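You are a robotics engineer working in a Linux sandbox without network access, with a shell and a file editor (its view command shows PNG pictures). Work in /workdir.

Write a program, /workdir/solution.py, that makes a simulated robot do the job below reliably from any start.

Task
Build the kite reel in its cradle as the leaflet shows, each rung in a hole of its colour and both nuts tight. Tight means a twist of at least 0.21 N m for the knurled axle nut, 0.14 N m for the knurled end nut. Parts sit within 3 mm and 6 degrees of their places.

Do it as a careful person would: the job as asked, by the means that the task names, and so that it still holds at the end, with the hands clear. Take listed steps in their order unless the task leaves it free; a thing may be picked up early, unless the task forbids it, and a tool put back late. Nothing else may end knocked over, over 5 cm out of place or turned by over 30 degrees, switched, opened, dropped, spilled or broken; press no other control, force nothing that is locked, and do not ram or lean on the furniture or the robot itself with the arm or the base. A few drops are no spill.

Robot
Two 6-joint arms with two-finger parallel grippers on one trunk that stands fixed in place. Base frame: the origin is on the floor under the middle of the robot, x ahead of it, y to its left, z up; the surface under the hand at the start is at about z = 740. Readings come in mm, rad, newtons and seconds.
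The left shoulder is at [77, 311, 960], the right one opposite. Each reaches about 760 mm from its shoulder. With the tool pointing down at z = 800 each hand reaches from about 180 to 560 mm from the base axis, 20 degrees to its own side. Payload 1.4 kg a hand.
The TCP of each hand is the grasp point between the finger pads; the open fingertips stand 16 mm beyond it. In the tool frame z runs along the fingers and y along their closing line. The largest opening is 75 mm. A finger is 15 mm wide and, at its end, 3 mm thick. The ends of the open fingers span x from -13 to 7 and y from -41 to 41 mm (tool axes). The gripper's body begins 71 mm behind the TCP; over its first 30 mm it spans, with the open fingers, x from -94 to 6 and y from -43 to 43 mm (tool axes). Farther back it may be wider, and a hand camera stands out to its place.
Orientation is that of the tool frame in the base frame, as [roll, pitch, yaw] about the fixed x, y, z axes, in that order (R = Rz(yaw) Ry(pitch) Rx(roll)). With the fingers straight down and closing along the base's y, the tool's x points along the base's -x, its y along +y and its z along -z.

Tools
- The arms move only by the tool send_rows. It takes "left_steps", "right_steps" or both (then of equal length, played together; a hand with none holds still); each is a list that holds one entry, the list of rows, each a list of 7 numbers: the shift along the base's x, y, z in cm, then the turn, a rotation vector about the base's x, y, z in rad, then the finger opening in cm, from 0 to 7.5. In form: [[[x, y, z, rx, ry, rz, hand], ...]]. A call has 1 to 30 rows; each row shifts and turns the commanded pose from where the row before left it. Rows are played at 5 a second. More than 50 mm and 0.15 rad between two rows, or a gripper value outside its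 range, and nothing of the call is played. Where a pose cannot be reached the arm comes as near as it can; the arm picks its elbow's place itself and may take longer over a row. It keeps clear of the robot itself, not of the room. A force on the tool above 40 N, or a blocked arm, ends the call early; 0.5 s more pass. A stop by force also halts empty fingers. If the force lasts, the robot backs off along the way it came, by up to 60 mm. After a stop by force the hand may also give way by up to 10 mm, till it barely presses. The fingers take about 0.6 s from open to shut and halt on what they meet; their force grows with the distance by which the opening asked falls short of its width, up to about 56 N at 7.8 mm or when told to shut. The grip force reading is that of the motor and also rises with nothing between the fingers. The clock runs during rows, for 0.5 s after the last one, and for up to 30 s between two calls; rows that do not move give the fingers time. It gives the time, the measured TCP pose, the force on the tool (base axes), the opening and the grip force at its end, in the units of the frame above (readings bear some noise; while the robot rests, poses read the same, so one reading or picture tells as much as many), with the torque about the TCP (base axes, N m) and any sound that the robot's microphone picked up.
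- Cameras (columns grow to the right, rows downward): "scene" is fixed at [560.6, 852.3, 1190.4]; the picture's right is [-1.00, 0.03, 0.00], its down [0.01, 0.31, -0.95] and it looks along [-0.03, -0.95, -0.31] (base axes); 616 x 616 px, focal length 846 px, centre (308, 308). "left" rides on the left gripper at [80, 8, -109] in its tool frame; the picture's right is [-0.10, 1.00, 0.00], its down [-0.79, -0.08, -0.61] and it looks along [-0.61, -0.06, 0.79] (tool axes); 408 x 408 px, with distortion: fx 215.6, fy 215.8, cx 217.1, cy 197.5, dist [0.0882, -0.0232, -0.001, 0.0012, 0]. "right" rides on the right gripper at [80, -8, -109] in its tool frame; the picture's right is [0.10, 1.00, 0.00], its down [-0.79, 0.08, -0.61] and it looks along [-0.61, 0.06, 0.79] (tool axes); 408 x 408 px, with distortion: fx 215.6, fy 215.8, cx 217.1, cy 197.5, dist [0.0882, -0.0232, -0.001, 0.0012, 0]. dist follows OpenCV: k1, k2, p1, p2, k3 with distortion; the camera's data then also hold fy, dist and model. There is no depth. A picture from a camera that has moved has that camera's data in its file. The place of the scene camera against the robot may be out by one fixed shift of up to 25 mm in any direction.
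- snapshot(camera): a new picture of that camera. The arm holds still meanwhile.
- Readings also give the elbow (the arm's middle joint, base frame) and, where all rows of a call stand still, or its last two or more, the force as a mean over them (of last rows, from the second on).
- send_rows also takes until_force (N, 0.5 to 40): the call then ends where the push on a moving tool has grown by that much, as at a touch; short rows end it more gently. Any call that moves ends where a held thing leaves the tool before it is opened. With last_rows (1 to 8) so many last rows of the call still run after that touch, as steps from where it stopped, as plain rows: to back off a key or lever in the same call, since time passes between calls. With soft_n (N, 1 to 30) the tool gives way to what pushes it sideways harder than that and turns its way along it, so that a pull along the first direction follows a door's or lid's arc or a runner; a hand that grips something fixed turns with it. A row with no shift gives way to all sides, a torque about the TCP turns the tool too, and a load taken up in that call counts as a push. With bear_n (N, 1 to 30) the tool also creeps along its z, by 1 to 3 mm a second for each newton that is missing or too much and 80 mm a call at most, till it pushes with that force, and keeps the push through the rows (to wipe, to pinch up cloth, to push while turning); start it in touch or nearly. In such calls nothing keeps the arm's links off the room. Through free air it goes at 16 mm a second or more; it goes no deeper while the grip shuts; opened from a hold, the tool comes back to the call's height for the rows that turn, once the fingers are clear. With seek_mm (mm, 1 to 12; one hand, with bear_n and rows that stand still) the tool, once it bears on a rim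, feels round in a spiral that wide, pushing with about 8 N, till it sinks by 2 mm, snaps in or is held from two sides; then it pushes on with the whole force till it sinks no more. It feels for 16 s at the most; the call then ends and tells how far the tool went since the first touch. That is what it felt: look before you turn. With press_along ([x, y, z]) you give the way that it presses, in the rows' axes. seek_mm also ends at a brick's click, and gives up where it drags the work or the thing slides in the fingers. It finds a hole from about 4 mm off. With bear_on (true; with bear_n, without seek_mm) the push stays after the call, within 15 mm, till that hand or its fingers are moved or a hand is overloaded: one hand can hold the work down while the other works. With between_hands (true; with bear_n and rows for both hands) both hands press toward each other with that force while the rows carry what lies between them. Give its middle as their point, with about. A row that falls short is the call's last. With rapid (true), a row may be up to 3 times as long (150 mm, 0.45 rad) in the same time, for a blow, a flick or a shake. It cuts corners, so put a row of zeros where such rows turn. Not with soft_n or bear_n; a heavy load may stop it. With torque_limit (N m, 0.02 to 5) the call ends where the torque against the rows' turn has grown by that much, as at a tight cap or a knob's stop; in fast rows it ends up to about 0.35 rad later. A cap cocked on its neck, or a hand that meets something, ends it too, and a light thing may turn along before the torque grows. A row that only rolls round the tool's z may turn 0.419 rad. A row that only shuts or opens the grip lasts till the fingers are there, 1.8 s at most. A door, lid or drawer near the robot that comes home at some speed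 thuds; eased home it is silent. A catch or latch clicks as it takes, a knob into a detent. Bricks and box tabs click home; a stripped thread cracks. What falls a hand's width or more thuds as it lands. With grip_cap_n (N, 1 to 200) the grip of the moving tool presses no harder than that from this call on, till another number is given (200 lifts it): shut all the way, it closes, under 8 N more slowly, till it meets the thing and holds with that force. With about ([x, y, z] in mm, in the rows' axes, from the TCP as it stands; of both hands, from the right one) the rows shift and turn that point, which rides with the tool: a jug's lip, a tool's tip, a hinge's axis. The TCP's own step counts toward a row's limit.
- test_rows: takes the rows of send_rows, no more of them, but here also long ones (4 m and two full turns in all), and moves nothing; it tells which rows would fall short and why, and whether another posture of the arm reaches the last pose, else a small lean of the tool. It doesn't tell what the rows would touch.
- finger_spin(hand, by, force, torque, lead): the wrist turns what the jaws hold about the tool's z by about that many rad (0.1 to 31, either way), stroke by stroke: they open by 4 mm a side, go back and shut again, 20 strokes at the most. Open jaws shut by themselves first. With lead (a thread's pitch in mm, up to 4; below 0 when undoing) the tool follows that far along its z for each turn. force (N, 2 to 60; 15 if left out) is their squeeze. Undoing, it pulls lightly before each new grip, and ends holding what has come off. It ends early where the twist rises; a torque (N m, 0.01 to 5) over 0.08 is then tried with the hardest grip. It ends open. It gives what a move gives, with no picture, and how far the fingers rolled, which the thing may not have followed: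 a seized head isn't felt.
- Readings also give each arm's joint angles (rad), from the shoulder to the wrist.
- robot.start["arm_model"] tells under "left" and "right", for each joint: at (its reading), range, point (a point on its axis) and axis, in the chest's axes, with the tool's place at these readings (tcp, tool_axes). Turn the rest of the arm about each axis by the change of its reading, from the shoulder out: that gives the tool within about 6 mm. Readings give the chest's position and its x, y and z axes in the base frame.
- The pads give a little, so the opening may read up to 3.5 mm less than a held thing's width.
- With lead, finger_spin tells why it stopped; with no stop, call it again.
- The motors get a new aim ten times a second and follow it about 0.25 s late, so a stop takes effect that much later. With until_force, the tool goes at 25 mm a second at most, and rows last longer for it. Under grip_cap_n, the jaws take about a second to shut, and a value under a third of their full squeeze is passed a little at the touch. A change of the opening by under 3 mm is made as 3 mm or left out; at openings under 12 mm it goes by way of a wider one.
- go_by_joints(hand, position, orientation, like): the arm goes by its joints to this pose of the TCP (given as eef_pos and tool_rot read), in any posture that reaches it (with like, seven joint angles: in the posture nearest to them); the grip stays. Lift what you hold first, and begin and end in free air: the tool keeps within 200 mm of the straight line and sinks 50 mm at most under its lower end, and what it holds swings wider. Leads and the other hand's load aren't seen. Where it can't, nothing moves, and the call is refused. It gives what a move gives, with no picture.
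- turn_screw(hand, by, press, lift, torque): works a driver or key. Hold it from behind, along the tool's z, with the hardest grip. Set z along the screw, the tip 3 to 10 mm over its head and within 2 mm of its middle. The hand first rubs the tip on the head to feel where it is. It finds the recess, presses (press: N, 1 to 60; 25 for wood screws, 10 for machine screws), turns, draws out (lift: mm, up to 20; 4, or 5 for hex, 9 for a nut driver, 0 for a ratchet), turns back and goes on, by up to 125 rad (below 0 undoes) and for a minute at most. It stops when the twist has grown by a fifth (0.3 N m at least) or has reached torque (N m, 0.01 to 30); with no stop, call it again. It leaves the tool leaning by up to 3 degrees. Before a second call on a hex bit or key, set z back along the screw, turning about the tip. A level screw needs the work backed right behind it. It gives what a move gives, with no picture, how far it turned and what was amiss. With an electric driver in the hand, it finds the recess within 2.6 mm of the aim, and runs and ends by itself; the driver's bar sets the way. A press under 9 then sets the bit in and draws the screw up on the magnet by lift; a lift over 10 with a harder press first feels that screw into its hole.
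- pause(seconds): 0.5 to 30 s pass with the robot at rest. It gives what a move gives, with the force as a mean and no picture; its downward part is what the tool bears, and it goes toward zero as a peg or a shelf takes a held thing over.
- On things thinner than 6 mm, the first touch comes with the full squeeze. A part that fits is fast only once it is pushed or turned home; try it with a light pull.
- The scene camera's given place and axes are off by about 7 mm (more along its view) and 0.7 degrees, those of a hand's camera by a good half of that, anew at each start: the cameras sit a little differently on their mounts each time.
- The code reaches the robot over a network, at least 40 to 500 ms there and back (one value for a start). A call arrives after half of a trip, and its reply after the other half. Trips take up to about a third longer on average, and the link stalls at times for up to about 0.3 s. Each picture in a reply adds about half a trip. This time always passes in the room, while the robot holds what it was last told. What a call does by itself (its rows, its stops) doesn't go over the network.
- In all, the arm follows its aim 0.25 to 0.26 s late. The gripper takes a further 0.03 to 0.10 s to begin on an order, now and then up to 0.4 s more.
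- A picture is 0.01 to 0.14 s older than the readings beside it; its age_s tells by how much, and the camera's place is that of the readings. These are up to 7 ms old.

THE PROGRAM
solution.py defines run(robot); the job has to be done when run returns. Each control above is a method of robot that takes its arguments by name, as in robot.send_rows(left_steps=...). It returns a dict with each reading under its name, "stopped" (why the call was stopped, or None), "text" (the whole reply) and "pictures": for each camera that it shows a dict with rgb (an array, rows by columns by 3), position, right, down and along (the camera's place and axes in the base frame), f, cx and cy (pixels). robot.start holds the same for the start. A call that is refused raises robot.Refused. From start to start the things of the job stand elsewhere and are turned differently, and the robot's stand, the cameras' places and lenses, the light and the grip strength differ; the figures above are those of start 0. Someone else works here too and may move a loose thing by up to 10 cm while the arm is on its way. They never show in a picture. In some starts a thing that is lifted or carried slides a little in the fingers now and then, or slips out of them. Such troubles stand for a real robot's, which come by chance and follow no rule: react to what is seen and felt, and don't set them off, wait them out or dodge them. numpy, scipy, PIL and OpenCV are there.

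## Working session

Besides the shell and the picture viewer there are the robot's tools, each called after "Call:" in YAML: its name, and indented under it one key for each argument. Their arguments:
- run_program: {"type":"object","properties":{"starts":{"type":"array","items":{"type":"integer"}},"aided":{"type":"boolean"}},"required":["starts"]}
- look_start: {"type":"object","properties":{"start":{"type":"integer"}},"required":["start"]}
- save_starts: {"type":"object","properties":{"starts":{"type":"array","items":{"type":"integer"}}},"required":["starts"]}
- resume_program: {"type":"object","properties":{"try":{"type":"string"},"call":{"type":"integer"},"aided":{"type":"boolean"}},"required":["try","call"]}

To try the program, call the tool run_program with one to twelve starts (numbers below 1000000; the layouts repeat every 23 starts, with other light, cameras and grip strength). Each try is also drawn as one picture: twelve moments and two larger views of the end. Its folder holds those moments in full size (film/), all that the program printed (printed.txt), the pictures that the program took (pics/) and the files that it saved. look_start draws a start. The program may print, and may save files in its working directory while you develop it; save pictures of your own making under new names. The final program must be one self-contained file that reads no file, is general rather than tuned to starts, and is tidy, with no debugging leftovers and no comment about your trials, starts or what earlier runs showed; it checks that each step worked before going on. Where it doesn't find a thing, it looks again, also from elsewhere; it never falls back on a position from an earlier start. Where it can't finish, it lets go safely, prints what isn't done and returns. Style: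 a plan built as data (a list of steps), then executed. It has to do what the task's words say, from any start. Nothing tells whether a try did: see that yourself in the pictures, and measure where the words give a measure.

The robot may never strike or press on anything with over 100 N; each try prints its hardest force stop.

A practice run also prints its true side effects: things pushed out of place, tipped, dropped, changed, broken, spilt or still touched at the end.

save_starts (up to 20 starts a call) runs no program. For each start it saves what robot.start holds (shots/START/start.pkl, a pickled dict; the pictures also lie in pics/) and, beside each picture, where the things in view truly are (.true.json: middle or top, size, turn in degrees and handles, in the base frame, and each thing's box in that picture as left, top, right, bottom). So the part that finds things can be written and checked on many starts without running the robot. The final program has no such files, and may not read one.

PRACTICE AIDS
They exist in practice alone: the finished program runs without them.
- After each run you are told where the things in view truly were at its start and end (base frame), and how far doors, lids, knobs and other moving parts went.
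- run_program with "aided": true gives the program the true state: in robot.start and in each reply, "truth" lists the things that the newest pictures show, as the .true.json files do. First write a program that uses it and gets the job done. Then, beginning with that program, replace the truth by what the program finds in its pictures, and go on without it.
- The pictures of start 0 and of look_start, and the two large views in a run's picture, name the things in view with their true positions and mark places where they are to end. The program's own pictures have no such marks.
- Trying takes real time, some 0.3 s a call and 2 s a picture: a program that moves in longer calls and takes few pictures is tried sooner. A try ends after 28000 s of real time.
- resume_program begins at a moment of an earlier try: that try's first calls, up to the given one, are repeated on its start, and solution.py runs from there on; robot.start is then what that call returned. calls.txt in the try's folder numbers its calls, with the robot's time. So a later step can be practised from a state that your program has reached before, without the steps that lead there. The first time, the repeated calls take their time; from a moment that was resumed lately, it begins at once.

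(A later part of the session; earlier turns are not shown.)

View /tmp/m.png

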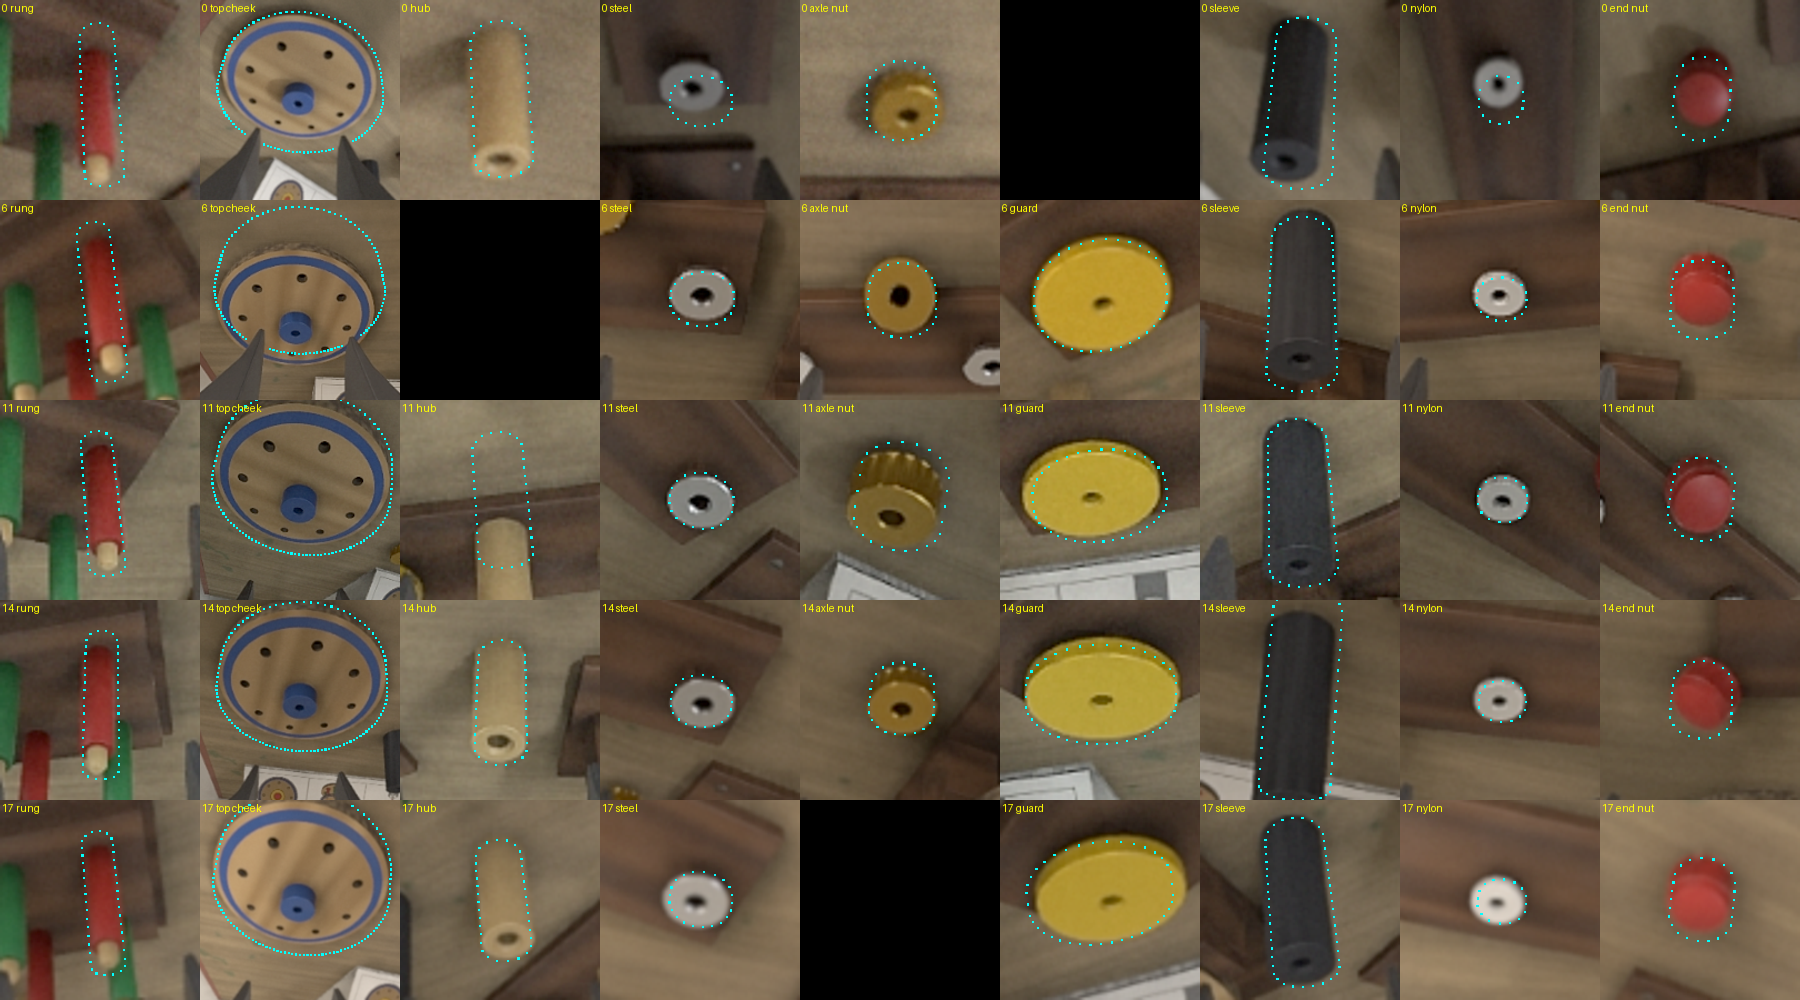

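```bash
cd /workdir; ls . dev src tools runs
```

```text
.:
dev
pics
runs
shots
solution.py
src
start0
tools

dev:
cam.py
e1.py
e2.py
e3.py
e4.py
e5.py
e6.py
e7.py
e8.py
exp_common.py
fit0.py
fit1.py
fit2.py
fit3.py
fitfinger.py
kin.py
layouts.py
lib.py
mech.py
off.py
truecradle.pkl
truecradle.py

runs:
003_start7
004_start7
005_start30
005_start7
006_start7
007_start0
007_start11
007_start14
007_start17
007_start20
007_start33
007_start6
008_start7
009_start7
010_start7
011_start7
012_start7
013_start7
014_start7
015_start7
016_start7
017_start7
018_start7

src:
00_head.py
10_geometry.py
20_solids.py
30_vision.py
35_fit.py

tools:
mont.py
reach.py
tab.py
```

```bash
cd /workdir; cat src/00_head.py src/10_geometry.py src/20_solids.py
```

```text
"""Builds the kite reel in its cradle."""
from dataclasses import dataclass, field

import cv2
import numpy as np
from numpy import radians as rad
from numpy.linalg import norm
from scipy.optimize import least_squares
from scipy.spatial import ConvexHull
from scipy.spatial.transform import Rotation


# ----------------------------------------------------------------------------
# Frames (4x4, may be stacked) and the arm's kinematics
# ----------------------------------------------------------------------------
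X, Y, Z = 0, 1, 2
SIDE = {"left": 1.0, "right": -1.0}
UPPER_ARM, FOREARM, WRIST, ELBOW_BEND = 264.0, 252.3, 73.9, 0.24
TCP_FROM_WRIST = np.array([44.0, 0.0, 166.4])
JOINT_LOW = np.array([-2.5, -1.535, -0.205, -1.535, -1.535, -2.059])
JOINT_HIGH = np.array([2.5, 2.059, 2.814, 1.535, 1.535, 2.059])


def turn(axis, angle):
    angle = np.asarray(angle, float)
    i, j = (axis + 1) % 3, (axis + 2) % 3
    m = np.zeros(angle.shape + (4, 4))
    m[..., axis, axis] = m[..., 3, 3] = 1.0
    m[..., i, i] = m[..., j, j] = np.cos(angle)
    m[..., j, i] = np.sin(angle)
    m[..., i, j] = -m[..., j, i]
    return m


def shift(*xyz):
    """A translation, given as one vector or as x, y, z."""
    v = np.asarray(xyz[0], float) if len(xyz) == 1 else np.stack(np.broadcast_arrays(*xyz), -1)
    m = np.tile(np.eye(4), v.shape[:-1] + (1, 1))
    m[..., :3, 3] = v
    return m


def nudge(six):
    """A small change of pose: three shifts and a rotation vector."""
    m = shift(six[:3])
    m[:3, :3] = cv2.Rodrigues(np.array(six[3:], float))[0]
    return m


def inverse(pose):
    return np.linalg.inv(pose)


def place(pose):
    return pose[..., :3, 3]


def carry(pose, points):
    return points @ np.swapaxes(pose[..., :3, :3], -1, -2) + pose[..., None, :3, 3]


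def rotation_between(a, b):
    return Rotation.from_matrix(b[:3, :3] @ a[:3, :3].T).as_rotvec()


def unit(v):
    return v / np.maximum(norm(v, axis=-1, keepdims=True), 1e-9)


def circle(radius, z=0.0, count=24):
    a = np.arange(count) * 2 * np.pi / count
    return np.stack([radius * np.cos(a), radius * np.sin(a), np.full(count, float(z))], 1)


def leaning(heading, tilt, roll=0.0):
    """Fingers down, then swung by tilt toward heading, the camera underneath."""
    return turn(Z, heading) @ turn(Y, np.pi - np.asarray(tilt)) @ turn(Z, roll)


def links(q):
    """Frames of elbow, forearm end, wrist and tool, from the arm's base."""
    q = np.moveaxis(np.asarray(q, float), -1, 0)
    elbow = turn(Z, q[0]) @ shift(20, 0, 0) @ turn(Y, q[1]) @ shift(0, 0, UPPER_ARM)
    forearm = elbow @ turn(Y, q[2]) @ shift(0, 0, FOREARM)
    wrist = forearm @ turn(Y, q[3] + ELBOW_BEND) @ shift(0, 0, WRIST)
    return elbow, forearm, wrist, wrist @ turn(X, q[4]) @ turn(Z, q[5]) @ shift(TCP_FROM_WRIST)


def joints(tool):
    """Joint angles for tool poses given from the arm's base, and the reach to spare."""
    w = place(tool @ shift(-TCP_FROM_WRIST))
    swing = np.arctan2(w[..., 1], w[..., 0])
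    m = turn(Z, -swing) @ tool
    pitch = np.arctan2(m[..., 0, 2], m[..., 2, 2]) % (2 * np.pi)
    out = np.hypot(w[..., 0], w[..., 1]) - 20 - WRIST * np.sin(pitch)
    up = w[..., 2] - WRIST * np.cos(pitch)
    far = np.hypot(out, up)
    bend = np.arccos(np.clip((far**2 - UPPER_ARM**2 - FOREARM**2) / (2 * UPPER_ARM * FOREARM), -1, 1))
    lean = np.arctan2(out, up) - np.arctan2(FOREARM * np.sin(bend), UPPER_ARM + FOREARM * np.cos(bend))
    q = [swing, lean, bend, pitch - lean - bend - ELBOW_BEND,
         -np.arcsin(np.clip(m[..., 1, 2], -1, 1)), np.arctan2(m[..., 1, 0], m[..., 1, 1])]
    return np.stack(q, -1), UPPER_ARM + FOREARM - far


class ArmModel:
    """How the readings of one arm relate to where its tool and camera truly are."""

    # Joint zeros, base shift, camera mount and the sag of the two wrist joints.
    EXPECTED = np.r_[np.zeros(15), rad(0.5), rad(0.55)]
    SPREAD = np.r_[rad([3, 1, 1, 4, 3, 4]), [25, 25, 15], [3, 3, 7], rad([0.4] * 3), rad([0.2, 0.3])]

    def __init__(self, hand):
        self.read_base = shift(60, 300 * SIDE[hand], 960)
        self.read_mount = np.eye(4)
        self.set(self.EXPECTED)

    def set(self, errors):
        self.errors = errors
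        self.base = shift(errors[6:9]) @ self.read_base
        self.mount = self.read_mount @ nudge(errors[9:15])

    def joint_error(self, q):
        pitch = q[..., 1] + q[..., 2] + q[..., 3] + ELBOW_BEND
        error = np.zeros_like(q) + self.errors[:6]
        error[..., 3] += self.errors[15] * np.sin(pitch) * np.cos(q[..., 4])
        error[..., 4] += self.errors[16] * np.cos(pitch) * np.sin(q[..., 4])
        return error

    def true_joints(self, read_tool):
        q = joints(inverse(self.read_base) @ read_tool)[0]
        return q + self.joint_error(q)

    def read_tool(self, q):
        return self.read_base @ links(q - self.joint_error(q - self.errors[:6]))[3]

    def tool(self, q):
        return self.base @ links(q)[3]

    def solve(self, tool, spare=2.0):
        """True joint angles for tool poses, and whether the arm can take them."""
        q, reach = joints(inverse(self.base) @ tool)
        read = q - self.errors[:6]
        inside = (read > JOINT_LOW + 0.05) & (read < JOINT_HIGH - 0.05)
        return q, inside.all(-1) & (reach > spare)


# ----------------------------------------------------------------------------
# Shapes of the kit and of the hands
# ----------------------------------------------------------------------------
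BENCH = 740.0
DISC_TOP = BENCH + 52.7
AXLE_TOP = BENCH + 234.0
HOLE_CIRCLE = 52.0
HOLES = circle(HOLE_CIRCLE, count=8)
HOLE_COLOURS = ["red", "green"] * 4


class Solid:
    """A convex body, kept as its corners and its faces."""

    def __init__(self, corners, faces=None):
        self.corners = np.asarray(corners, float)
        self.faces = np.unique(ConvexHull(self.corners).equations.round(6), axis=0) if faces is None else faces

    def at(self, pose):
        return Solid(carry(pose, self.corners), self.faces @ inverse(pose))

    def distance(self, points):
        return (points @ self.faces[:, :3].T + self.faces[:, 3]).max(-1)

    def hides(self, points, eye, margin):
        """Which points lie behind this body, grown by margin, as seen from eye."""
        start = self.faces[:, :3] @ eye + self.faces[:, 3] - margin
        rate = (points - eye) @ self.faces[:, :3].T
        share = -start / np.where(np.abs(rate) < 1e-9, 1e-9, rate)
        enter = np.where(rate < 0, share, 0).max(-1)
        leave = np.where(rate < 0, 1, share).min(-1)
        return enter < np.minimum(leave, 1)


@dataclass
class Drum:
    """A round piece of a thing, about the thing's z; flat where low equals high."""
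    radius: float
    low: float
    high: float
    paint: str
    centre: tuple = (0.0, 0.0, 0.0)

    def __post_init__(self):
        self.middle = np.add(self.centre, [0, 0, (self.low + self.high) / 2])
        ends = [circle(self.radius, z, 12) + self.centre for z in (self.low, self.high)]
        self.solid = Solid(np.vstack(ends)) if self.high > self.low else None

    def outline(self, eye, step):
        """Points along the outline as seen from eye, and the outline's direction there."""
        eye = eye - self.centre
        facing = np.arctan2(eye[1], eye[0])
        half = np.arccos(min(self.radius / norm(eye[:2]), 1.0))
        points, along = [], []
        for z, side in ((self.low, -1), (self.high, 1)):
            first, last = (half, 2 * np.pi - half) if (eye[2] - z) * side > 0 else (-half, half)
            a = facing + spread(first, last, min(step / self.radius, 0.5))
            points.append(np.c_[self.radius * np.cos(a), self.radius * np.sin(a), 0 * a + z])
            along.append(np.c_[-np.sin(a), np.cos(a), 0 * a])
        for a in (facing - half, facing + half) if self.solid else ():
            z = spread(self.low, self.high, step)
            points.append(np.c_[0 * z + self.radius * np.cos(a), 0 * z + self.radius * np.sin(a), z])
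            along.append(np.tile([0.0, 0.0, 1.0], (len(z), 1)))
        return np.vstack(points) + self.centre, np.vstack(along)


class Wire:
    """An outline given as a chain of points round a middle."""
    solid = None

    def __init__(self, chain, middle, paint):
        self.chain, self.middle, self.paint = np.asarray(chain, float), np.asarray(middle, float), paint

    def outline(self, eye, step):
        pieces = [(a + np.outer(spread(0, 1, 0.5 * step / norm(b - a)), b - a), unit(b - a))
                  for a, b in zip(self.chain, self.chain[1:])]
        return np.vstack([p for p, _ in pieces]), np.vstack([0 * p + along for p, along in pieces])


def spread(first, last, step):
    count = max(1, int(round((last - first) / step)))
    return first + (np.arange(count) + 0.5) * (last - first) / count


def slab(profile, half_width, middle=0.0):
    """A solid from its (x, z) profile in the tool frame."""
    return Solid([(x, middle + y, z) for x, z in profile for y in (-half_width, half_width)])


FINGER = Solid([(x, y, z) for x, z, thick in ((7.3, 14.8, 3), (-5, 16, 3), (-13, 12, 4), (7.3, -16, 10), (7.3, -46, 21),
                                              (7.3, -71, 25), (-92, -71, 25)) for y in (0, thick)])
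PALM = slab([(6, -71), (-94, -71), (-94, -101), (6, -101)], 44)
MOTOR = slab([(-12, -101), (-76, -101), (-76, -200), (-12, -200)], 33)
CAMERA = {hand: slab([(100.5, -123), (88, -105), (70, -118), (83, -136)], 13, 8 * s) for hand, s in SIDE.items()}
CAMERA_ROD = {hand: slab([(86, -112), (86, -128), (-14, -152), (-14, -134)], 8, 6 * s) for hand, s in SIDE.items()}


def hand_solids(hand, gap):
    """The two fingers, then the rest of the hand, in the tool frame."""
    finger = FINGER.at(shift(0, gap / 2, 0))
    return [finger, finger.at(np.diag([1.0, -1, 1, 1])), PALM, MOTOR, CAMERA[hand], CAMERA_ROD[hand]]


FINGER_EDGE = np.array([(-26, 0, -14.5), (-12, 0, 6.2), (-2.8, 0, 15.4), (7.3, 0.15, 14.8), (7.3, 2.57, 14.8),
                        (7.3, 3.95, 8), (7.3, 5.9, -4), (7.3, 9.45, -18)])


def finger_edges(gap):
    """The ends of both fingers as their own camera sees them, in the tool frame."""
    return [Wire((FINGER_EDGE + [0, gap / 2, 0]) * [1, s, 1], (3, s * (gap / 2 + 1.5), -5), "dark") for s in (1, -1)]


RINGS = [Drum(11.0, 0, 0, colour, hole) for hole, colour in zip(HOLES, HOLE_COLOURS)]
```

```bash
cd /workdir; cat src/30_vision.py src/35_fit.py dev/off.py
```

```text
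# ----------------------------------------------------------------------------
# Pictures
# ----------------------------------------------------------------------------
def lookup(image, pixels):
    flat = pixels.reshape(-1, 2).astype(np.float32)
    rows = np.resize(flat, (len(flat) // 1024 + 1, 1024, 2))
    found = cv2.remap(image, rows, None, cv2.INTER_LINEAR, borderMode=cv2.BORDER_REPLICATE)
    return found.reshape((-1,) + image.shape[2:])[:len(flat)].reshape(pixels.shape[:-1] + image.shape[2:])


class View:
    """One picture of a hand's camera."""

    def __init__(self, picture, model, hand, gap):
        self.model, self.hand, self.gap = model, hand, gap
        self.colour = cv2.GaussianBlur(np.asarray(picture["rgb"], np.float32), (0, 0), 0.7)
        self.focal = np.array([picture["f"], picture["fy"]])
        self.middle = np.array([picture["cx"], picture["cy"]])
        self.lens = np.array(picture["dist"], float)
        self.read_camera = shift(picture["position"])
        axes = np.array([picture["right"], picture["down"], picture["along"]], float).T
        self.read_camera[:3, :3] = Rotation.from_matrix(axes).as_matrix()
        self.paints = {}
        self.locate()

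    def locate(self):
        self.q = self.model.true_joints(self.read_camera @ inverse(self.model.read_mount))
        self.tool = self.model.tool(self.q)
        self.camera = self.tool @ self.model.mount

    def own_hand(self):
        return [solid.at(self.tool) for solid in hand_solids(self.hand, self.gap)[:3]]

    def project(self, points, camera=None):
        camera = self.camera if camera is None else camera
        local = (points - place(camera)) @ camera[:3, :3]
        flat = local[..., :2] / np.maximum(local[..., 2:], 1e-3)
        k1, k2, p1, p2, k3 = self.lens
        x, y = flat[..., 0], flat[..., 1]
        r2 = np.minimum(x * x + y * y, 2.6)
        gain = 1 + r2 * (k1 + r2 * (k2 + r2 * k3))
        bent = [x * gain + 2 * p1 * x * y + p2 * (r2 + 2 * x * x), y * gain + 2 * p2 * x * y + p1 * (r2 + 2 * y * y)]
        return np.stack(bent, -1) * self.focal + self.middle

    def on_level(self, pixels, z):
        """Where the pixels' rays meet the level z."""
        flat = cv2.undistortPoints(((pixels - self.middle) / self.focal)[:, None], np.eye(3), self.lens)[:, 0]
        rays = np.c_[flat, np.ones(len(flat))] @ self.camera[:3, :3].T
        return place(self.camera) + rays * (z - self.camera[2, 3]) / np.minimum(rays[:, 2:], -1e-3)

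    def inside(self, pixels, border=3):
        return ((pixels > border) & (pixels < np.array(self.colour.shape[1::-1]) - 1 - border)).all(-1)

    def paint(self, name):
        """How much each pixel looks like that paint, from 0 to 1."""
        if name not in self.paints:
            self.paints[name] = likeness(self, name).astype(np.float32)
        return self.paints[name]

    def edge_strength(self, pixels, outward, paint):
        """The contrast across each pixel, and how much it looks like the border of that paint."""
        contrast = norm(lookup(self.colour, pixels + 0.7 * outward) - lookup(self.colour, pixels - 0.7 * outward), axis=-1)
        within, without = (lookup(self.paint(paint), pixels + s * outward) for s in (-1.7, 1.7))
        return contrast, contrast / (contrast + 8) * np.maximum(within - 0.6 * without, 0)


def likeness(view, name):
    r,g,b=np.moveaxis(np.log(view.colour+8),-1,0)
    if name=='red': return np.clip(((r-g)-0.5*np.maximum(g-b,0)-0.12)/0.2,0,1)
    if name=='green': return np.clip((g-r+0.06)/0.15,0,1)
    if name=='dark':
        ref=np.percentile(g[:200],70)
        return np.clip((ref-g-0.3)/0.5,0,1)


# ----------------------------------------------------------------------------
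# Fitting the outlines of known things to pictures
# ----------------------------------------------------------------------------
JOINT_PLAY = rad([0.12, 0.04, 0.04, 0.06, 0.15, 0.15])


class Trace:
    """The outline of a thing in one view, as far as it is not hidden."""

    def __init__(self, view, drums, pose, screens=None, step_px=2.5):
        self.view = view
        eye = carry(inverse(pose), place(view.camera)[None])[0]
        screens = view.own_hand() if screens is None else screens
        points, outward, paints = [], [], []
        for drum in drums:
            local, along = drum.outline(eye, step_px * norm(eye - drum.middle) / view.focal[0])
            world = carry(pose, local)
            pixels = view.project(world)
            across = unit(view.project(carry(pose, local + 0.1 * along)) - pixels) @ [[0, 1], [-1, 0]]
            across *= np.sign((across * (pixels - view.project(carry(pose, drum.middle[None])))).sum(1))[:, None]
            seen = view.inside(pixels)
            for other in drums:
                if other is not drum and other.solid:
                    seen &= ~other.solid.hides(local, eye, -0.3)
            for solid in screens:
                seen &= ~solid.hides(world, place(view.camera), 1.0)
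            points.append(local[seen])
            outward.append(across[seen])
            paints += [drum.paint] * seen.sum()
        self.points, self.outward, self.paints = np.vstack(points), np.vstack(outward), np.array(paints)
        self.edges, self.weight = np.zeros((len(paints), 2)), np.zeros(len(paints))

    def strength(self, pixels):
        """Contrast and border likeness for pixels shaped (..., points, 2)."""
        contrast, score = np.zeros((2,) + pixels.shape[:-1])
        for paint in set(self.paints):
            mine = self.paints == paint
            contrast[..., mine], score[..., mine] = self.view.edge_strength(pixels[..., mine, :], self.outward[mine], paint)
        return contrast, score * self.view.inside(pixels)

    def best_slide(self, pixels, reach):
        """The shift in the picture that lays the outline best on what is seen."""
        steps = np.arange(-reach, reach + 0.1)
        slides = np.stack(np.meshgrid(steps, steps), -1).reshape(-1, 1, 2)
        score = self.strength(pixels + slides)[1].sum(-1) * (1 - 0.2 * (slides[:, 0] ** 2).sum(-1) / reach**2)
        return slides[score.argmax()]

    def snap(self, pixels, reach):
        """Finds the edge next to each outline point, to a fraction of a pixel."""
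        steps = np.arange(-reach - 1, reach + 1.1, 0.5)
        contrast, score = self.strength(pixels + steps[:, None, None] * self.outward)
        before, here, after = contrast[:-2], contrast[1:-1], contrast[2:]
        score = score[1:-1] * ((here >= before) & (here > after)) / (1 + 0.5 * (steps[1:-1, None] / reach) ** 2)
        best = score.argmax(0), np.arange(len(pixels))
        offset = 0.25 * (before - after)[best] / np.minimum((before - 2 * here + after)[best], -1e-6)
        self.edges = pixels + (steps[1:-1][best[0]] + np.clip(offset, -0.5, 0.5))[:, None] * self.outward
        self.weight = np.clip(4 * score[best] - 0.2, 0, 1)

    def misfit(self, pixels):
        return ((pixels - self.edges) * self.outward).sum(-1)


def ring_blobs(view):
    """Middles of the red and green patches of a picture, with 0 for red and 1 for green."""
    blobs = []
    for kind, paint in enumerate(("red", "green")):
        mask = (view.paint(paint) > 0.5).astype(np.uint8)
        for contour in cv2.findContours(mask, cv2.RETR_EXTERNAL, cv2.CHAIN_APPROX_NONE)[0]:
            m = cv2.moments(cv2.convexHull(contour))
            if 15 < m["m00"] < 2500:
                blobs.append((m["m10"] / m["m00"], m["m01"] / m["m00"], kind))
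    return np.array(blobs).reshape(-1, 3)


def guess_disc(view):
    """The pose of the bottom cheek from its wreath of coloured rings, or None."""
    blobs = ring_blobs(view)
    if len(blobs) < 5:
        return None
    spots = view.on_level(blobs[:, :2], DISC_TOP) @ [1, 1j, 0]
    holes = HOLES @ [1, 1j, 0]
    wrong = 99 * (np.arange(8)[:, None] % 2 != blobs[:, 2])
    best = (3.5, None, None, None)
    for i, j in np.argwhere(np.abs(spots[:, None] - spots) < 125):
        first = int(blobs[i, 2])
        for second in range(first + 1, first + 4):
            scale = (spots[j] - spots[i]) / (holes[second] - holes[first])
            if second % 2 == blobs[j, 2] and 0.8 < abs(scale) < 1.25:
                wreath = spots[i] + scale * (holes - holes[first])
                miss = np.abs(wreath[:, None] - spots) + wrong
                score = np.maximum(1 - miss.min(1) / 12, 0).sum()
                if score > best[0]:
                    best = (score, miss, wreath.mean(), np.angle(scale))
    _, miss, middle, yaw = best
    if miss is None:
        return None
    rough = shift(middle.real, middle.imag, DISC_TOP) @ turn(Z, yaw)
    hit = miss.min(1) < 10
    seen = blobs[miss.argmin(1)[hit], :2]
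    fitted = least_squares(lambda x: np.r_[(view.project(carry(rough @ nudge(x), HOLES[hit])) - seen).ravel(), 5 * x[3:]],
                           np.zeros(6), loss="soft_l1")
    return rough @ nudge(fitted.x)


def lay_on(view, drums, pose, screens=None, slide=0):
    """The pose at which an outline lies on the edges of one view, or None if it finds too few."""
    for reach in (3, 2, 1.5):
        trace = Trace(view, drums, pose, screens)
        if len(trace.points) < 50:
            return None
        pixels = view.project(carry(pose, trace.points))
        trace.snap(pixels + (trace.best_slide(pixels, slide) if slide else 0), reach)
        scale, slide = np.array([10, 10, 10, 0.1, 0.1, 0.1]), 0

        def misfit(x):
            return np.r_[trace.weight * trace.misfit(view.project(carry(pose @ nudge(x * scale), trace.points))), 0.2 * x]

        fitted = least_squares(misfit, least_squares(misfit, np.zeros(6)).x, loss="cauchy", f_scale=0.4)
        pose = pose @ nudge(fitted.x * scale)
    return pose if np.mean((trace.weight > 0.5) & (np.abs(fitted.fun[:-6]) < 0.6)) > 0.6 else None


def sight_disc(view):
    """The pose of the bottom cheek as this one view shows it, or None."""
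    pose = guess_disc(view)
    return None if pose is None else lay_on(view, RINGS, pose)


def sight_fingers(view):
    """The two fingertips in the tool frame, and their pixels; None if they don't stand out."""
    edges = finger_edges(view.gap)
    pose = lay_on(view, edges, view.tool, screens=[], slide=22)
    tips = np.array([edge.chain[3] for edge in edges])
    return None if pose is None else (tips, view.project(carry(pose, tips)))


def calibrate(model, disc, rings, tips):
    """Fits an arm's errors to (view, pixels) of the rings and (view, points, pixels) of its fingertips.

    Returns how far the rings of each view remain off, in pixels."""
    read = np.array([view.read_camera for view, _ in rings]) @ inverse(model.read_mount)
    count = len(model.SPREAD)

    def misfit(x):
        model.set(model.EXPECTED + x[:count] * model.SPREAD)
        cameras = model.tool(model.true_joints(read) + x[count:].reshape(-1, 6) * JOINT_PLAY) @ model.mount
        off = [view.project(carry(disc, HOLES), camera) - pixels for (view, pixels), camera in zip(rings, cameras)]
        off += [view.project(points, model.mount) - pixels for view, points, pixels in tips]
        return np.r_[np.concatenate(off).ravel() / 0.2, x]

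    start = np.r_[(model.errors - model.EXPECTED) / model.SPREAD, np.zeros(6 * len(rings))]
    fitted = least_squares(misfit, start, method="lm")
    return misfit(fitted.x)[:16 * len(rings)].reshape(-1, 16).std(1) * 0.2
import glob,pickle,sys,time
for f in sorted(glob.glob('/workdir/src/[0-4]*.py')): exec(compile(open(f).read(),f,'exec'))
np.set_printoptions(linewidth=200,suppress=True,precision=2)
def read_pose(st,h):
    T=shift(st[h+'_eef_pos']); T[:3,:3]=Rotation.from_euler('xyz',st[h+'_tool_rot']).as_matrix(); return T
def load7(run):
    L=pickle.load(open(f'/workdir/runs/{run}/log.pkl','rb')); info=L[0][1]; M={h:ArmModel(h) for h in SIDE}; V=[]
    for tag,r in L[1:]:
        if 'snap' not in tag: st=r; continue
        h=tag.split()[1]
        if h=='scene': continue
        v=View(r['pictures'][h],M[h],h,st[h+'_finger_gap']); v.tag=tag; v.read=read_pose(st,h); v.rgb=r['pictures'][h]['rgb']; V.append(v)
    for h in SIDE:
        m=np.array([inverse(v.read)@v.read_camera for v in V if v.hand==h]); T=shift(place(m).mean(0)); T[:3,:3]=Rotation.from_matrix(m[:,:3,:3]).mean().as_matrix()
        M[h].read_mount=T; M[h].set(M[h].errors)
    for v in V: v.locate()
    return info,M,V
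def cal7(run,verbose=False):
    info,M,V=load7(run); yaw=np.pi/4 if info['lay']==0 else 0
    disc=shift(info['C'][0],info['C'][1],DISC_TOP)@turn(Z,YAW0 if info['lay']==0 else 0)
    for h in SIDE:
        S=[]; F=[]
        for v in V:
            if v.hand==h and 'fingers' in v.tag and v.gap>20:
                f=sight_fingers(v)
                if f is None: print('no fingers',run,h)
                else: F.append((v,*f))
            if v.hand!=h or not('cal' in v.tag or 'survey' in v.tag): continue
            p=sight_disc(v)
            if p is None: continue
            k=np.round(rotation_between(p,disc)[2]/(np.pi/2)); p=p@turn(Z,k*np.pi/2)
            S.append((v,v.project(carry(p,HOLES))))
        t=time.time(); calibrate(M[h],disc,[s for s in S if 'survey' in s[0].tag] or S,F)
        for v,_ in S: v.locate()
        axle=shift(place(disc))[:3,3]+np.outer(np.arange(0,182,4),[0,0,1])
        clear=lambda v: min(s.at(v.tool).distance(axle).min() for s in hand_solids(h,0))
        S=[s for s in S if clear(s[0])>11]
        r=calibrate(M[h],disc,S,F); e=M[h].errors
        if verbose: print(run,info['lay'],h,len(S),'dq',np.degrees(e[:6]),'sh',e[6:9].round(1),'cam',e[9:12].round(1),np.degrees(e[12:15]),'sag',np.degrees(e[15:]),'res %.2f'%r.max(),'%.1fs'%(time.time()-t))
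    for v in V: v.locate()
    return info,M,V,disc
YAW0=rad(-45)
RUNS=['007_start%d'%s for s in (0,6,11,14,17,33,20)]
from PIL import Image, ImageDraw
def crop(v,centre,half,marks=(),size=300,label='',gamma=0.75):
    c=np.round(centre).astype(int); k=size/(2*half)
    im=Image.fromarray(v.rgb).crop((c[0]-half,c[1]-half,c[0]+half,c[1]+half)).resize((size,size),Image.BICUBIC).point(lambda x:int(255*(x/255)**gamma)); d=ImageDraw.Draw(im)
    for P,col in marks:
        for p in (np.reshape(P,(-1,2))+0.5-c+half)*k: d.rectangle([p[0]-.6,p[1]-.6,p[0]+.6,p[1]+.6],fill=col)
    d.text((2,2),label,fill=(255,255,0)); return im
def sheet(ims,cols,out='/tmp/m.png'):
    w,h=ims[0].size; S=Image.new('RGB',(w*cols,h*((len(ims)+cols-1)//cols)))
    for i,m in enumerate(ims): S.paste(m,(w*(i%cols),h*(i//cols)))
    S.save(out)

def cached(run):
    import os
    f='/tmp/cal_%s.pkl'%run
    if not os.path.exists(f):
        info,M,V,disc=cal7(run); pickle.dump(({h:M[h].errors for h in M},disc),open(f,'wb'))
    E,disc=pickle.load(open(f,'rb')); info,M,V=load7(run)
    for h in M: M[h].set(E[h])
    for v in V: v.locate()
    return info,M,V,disc
```

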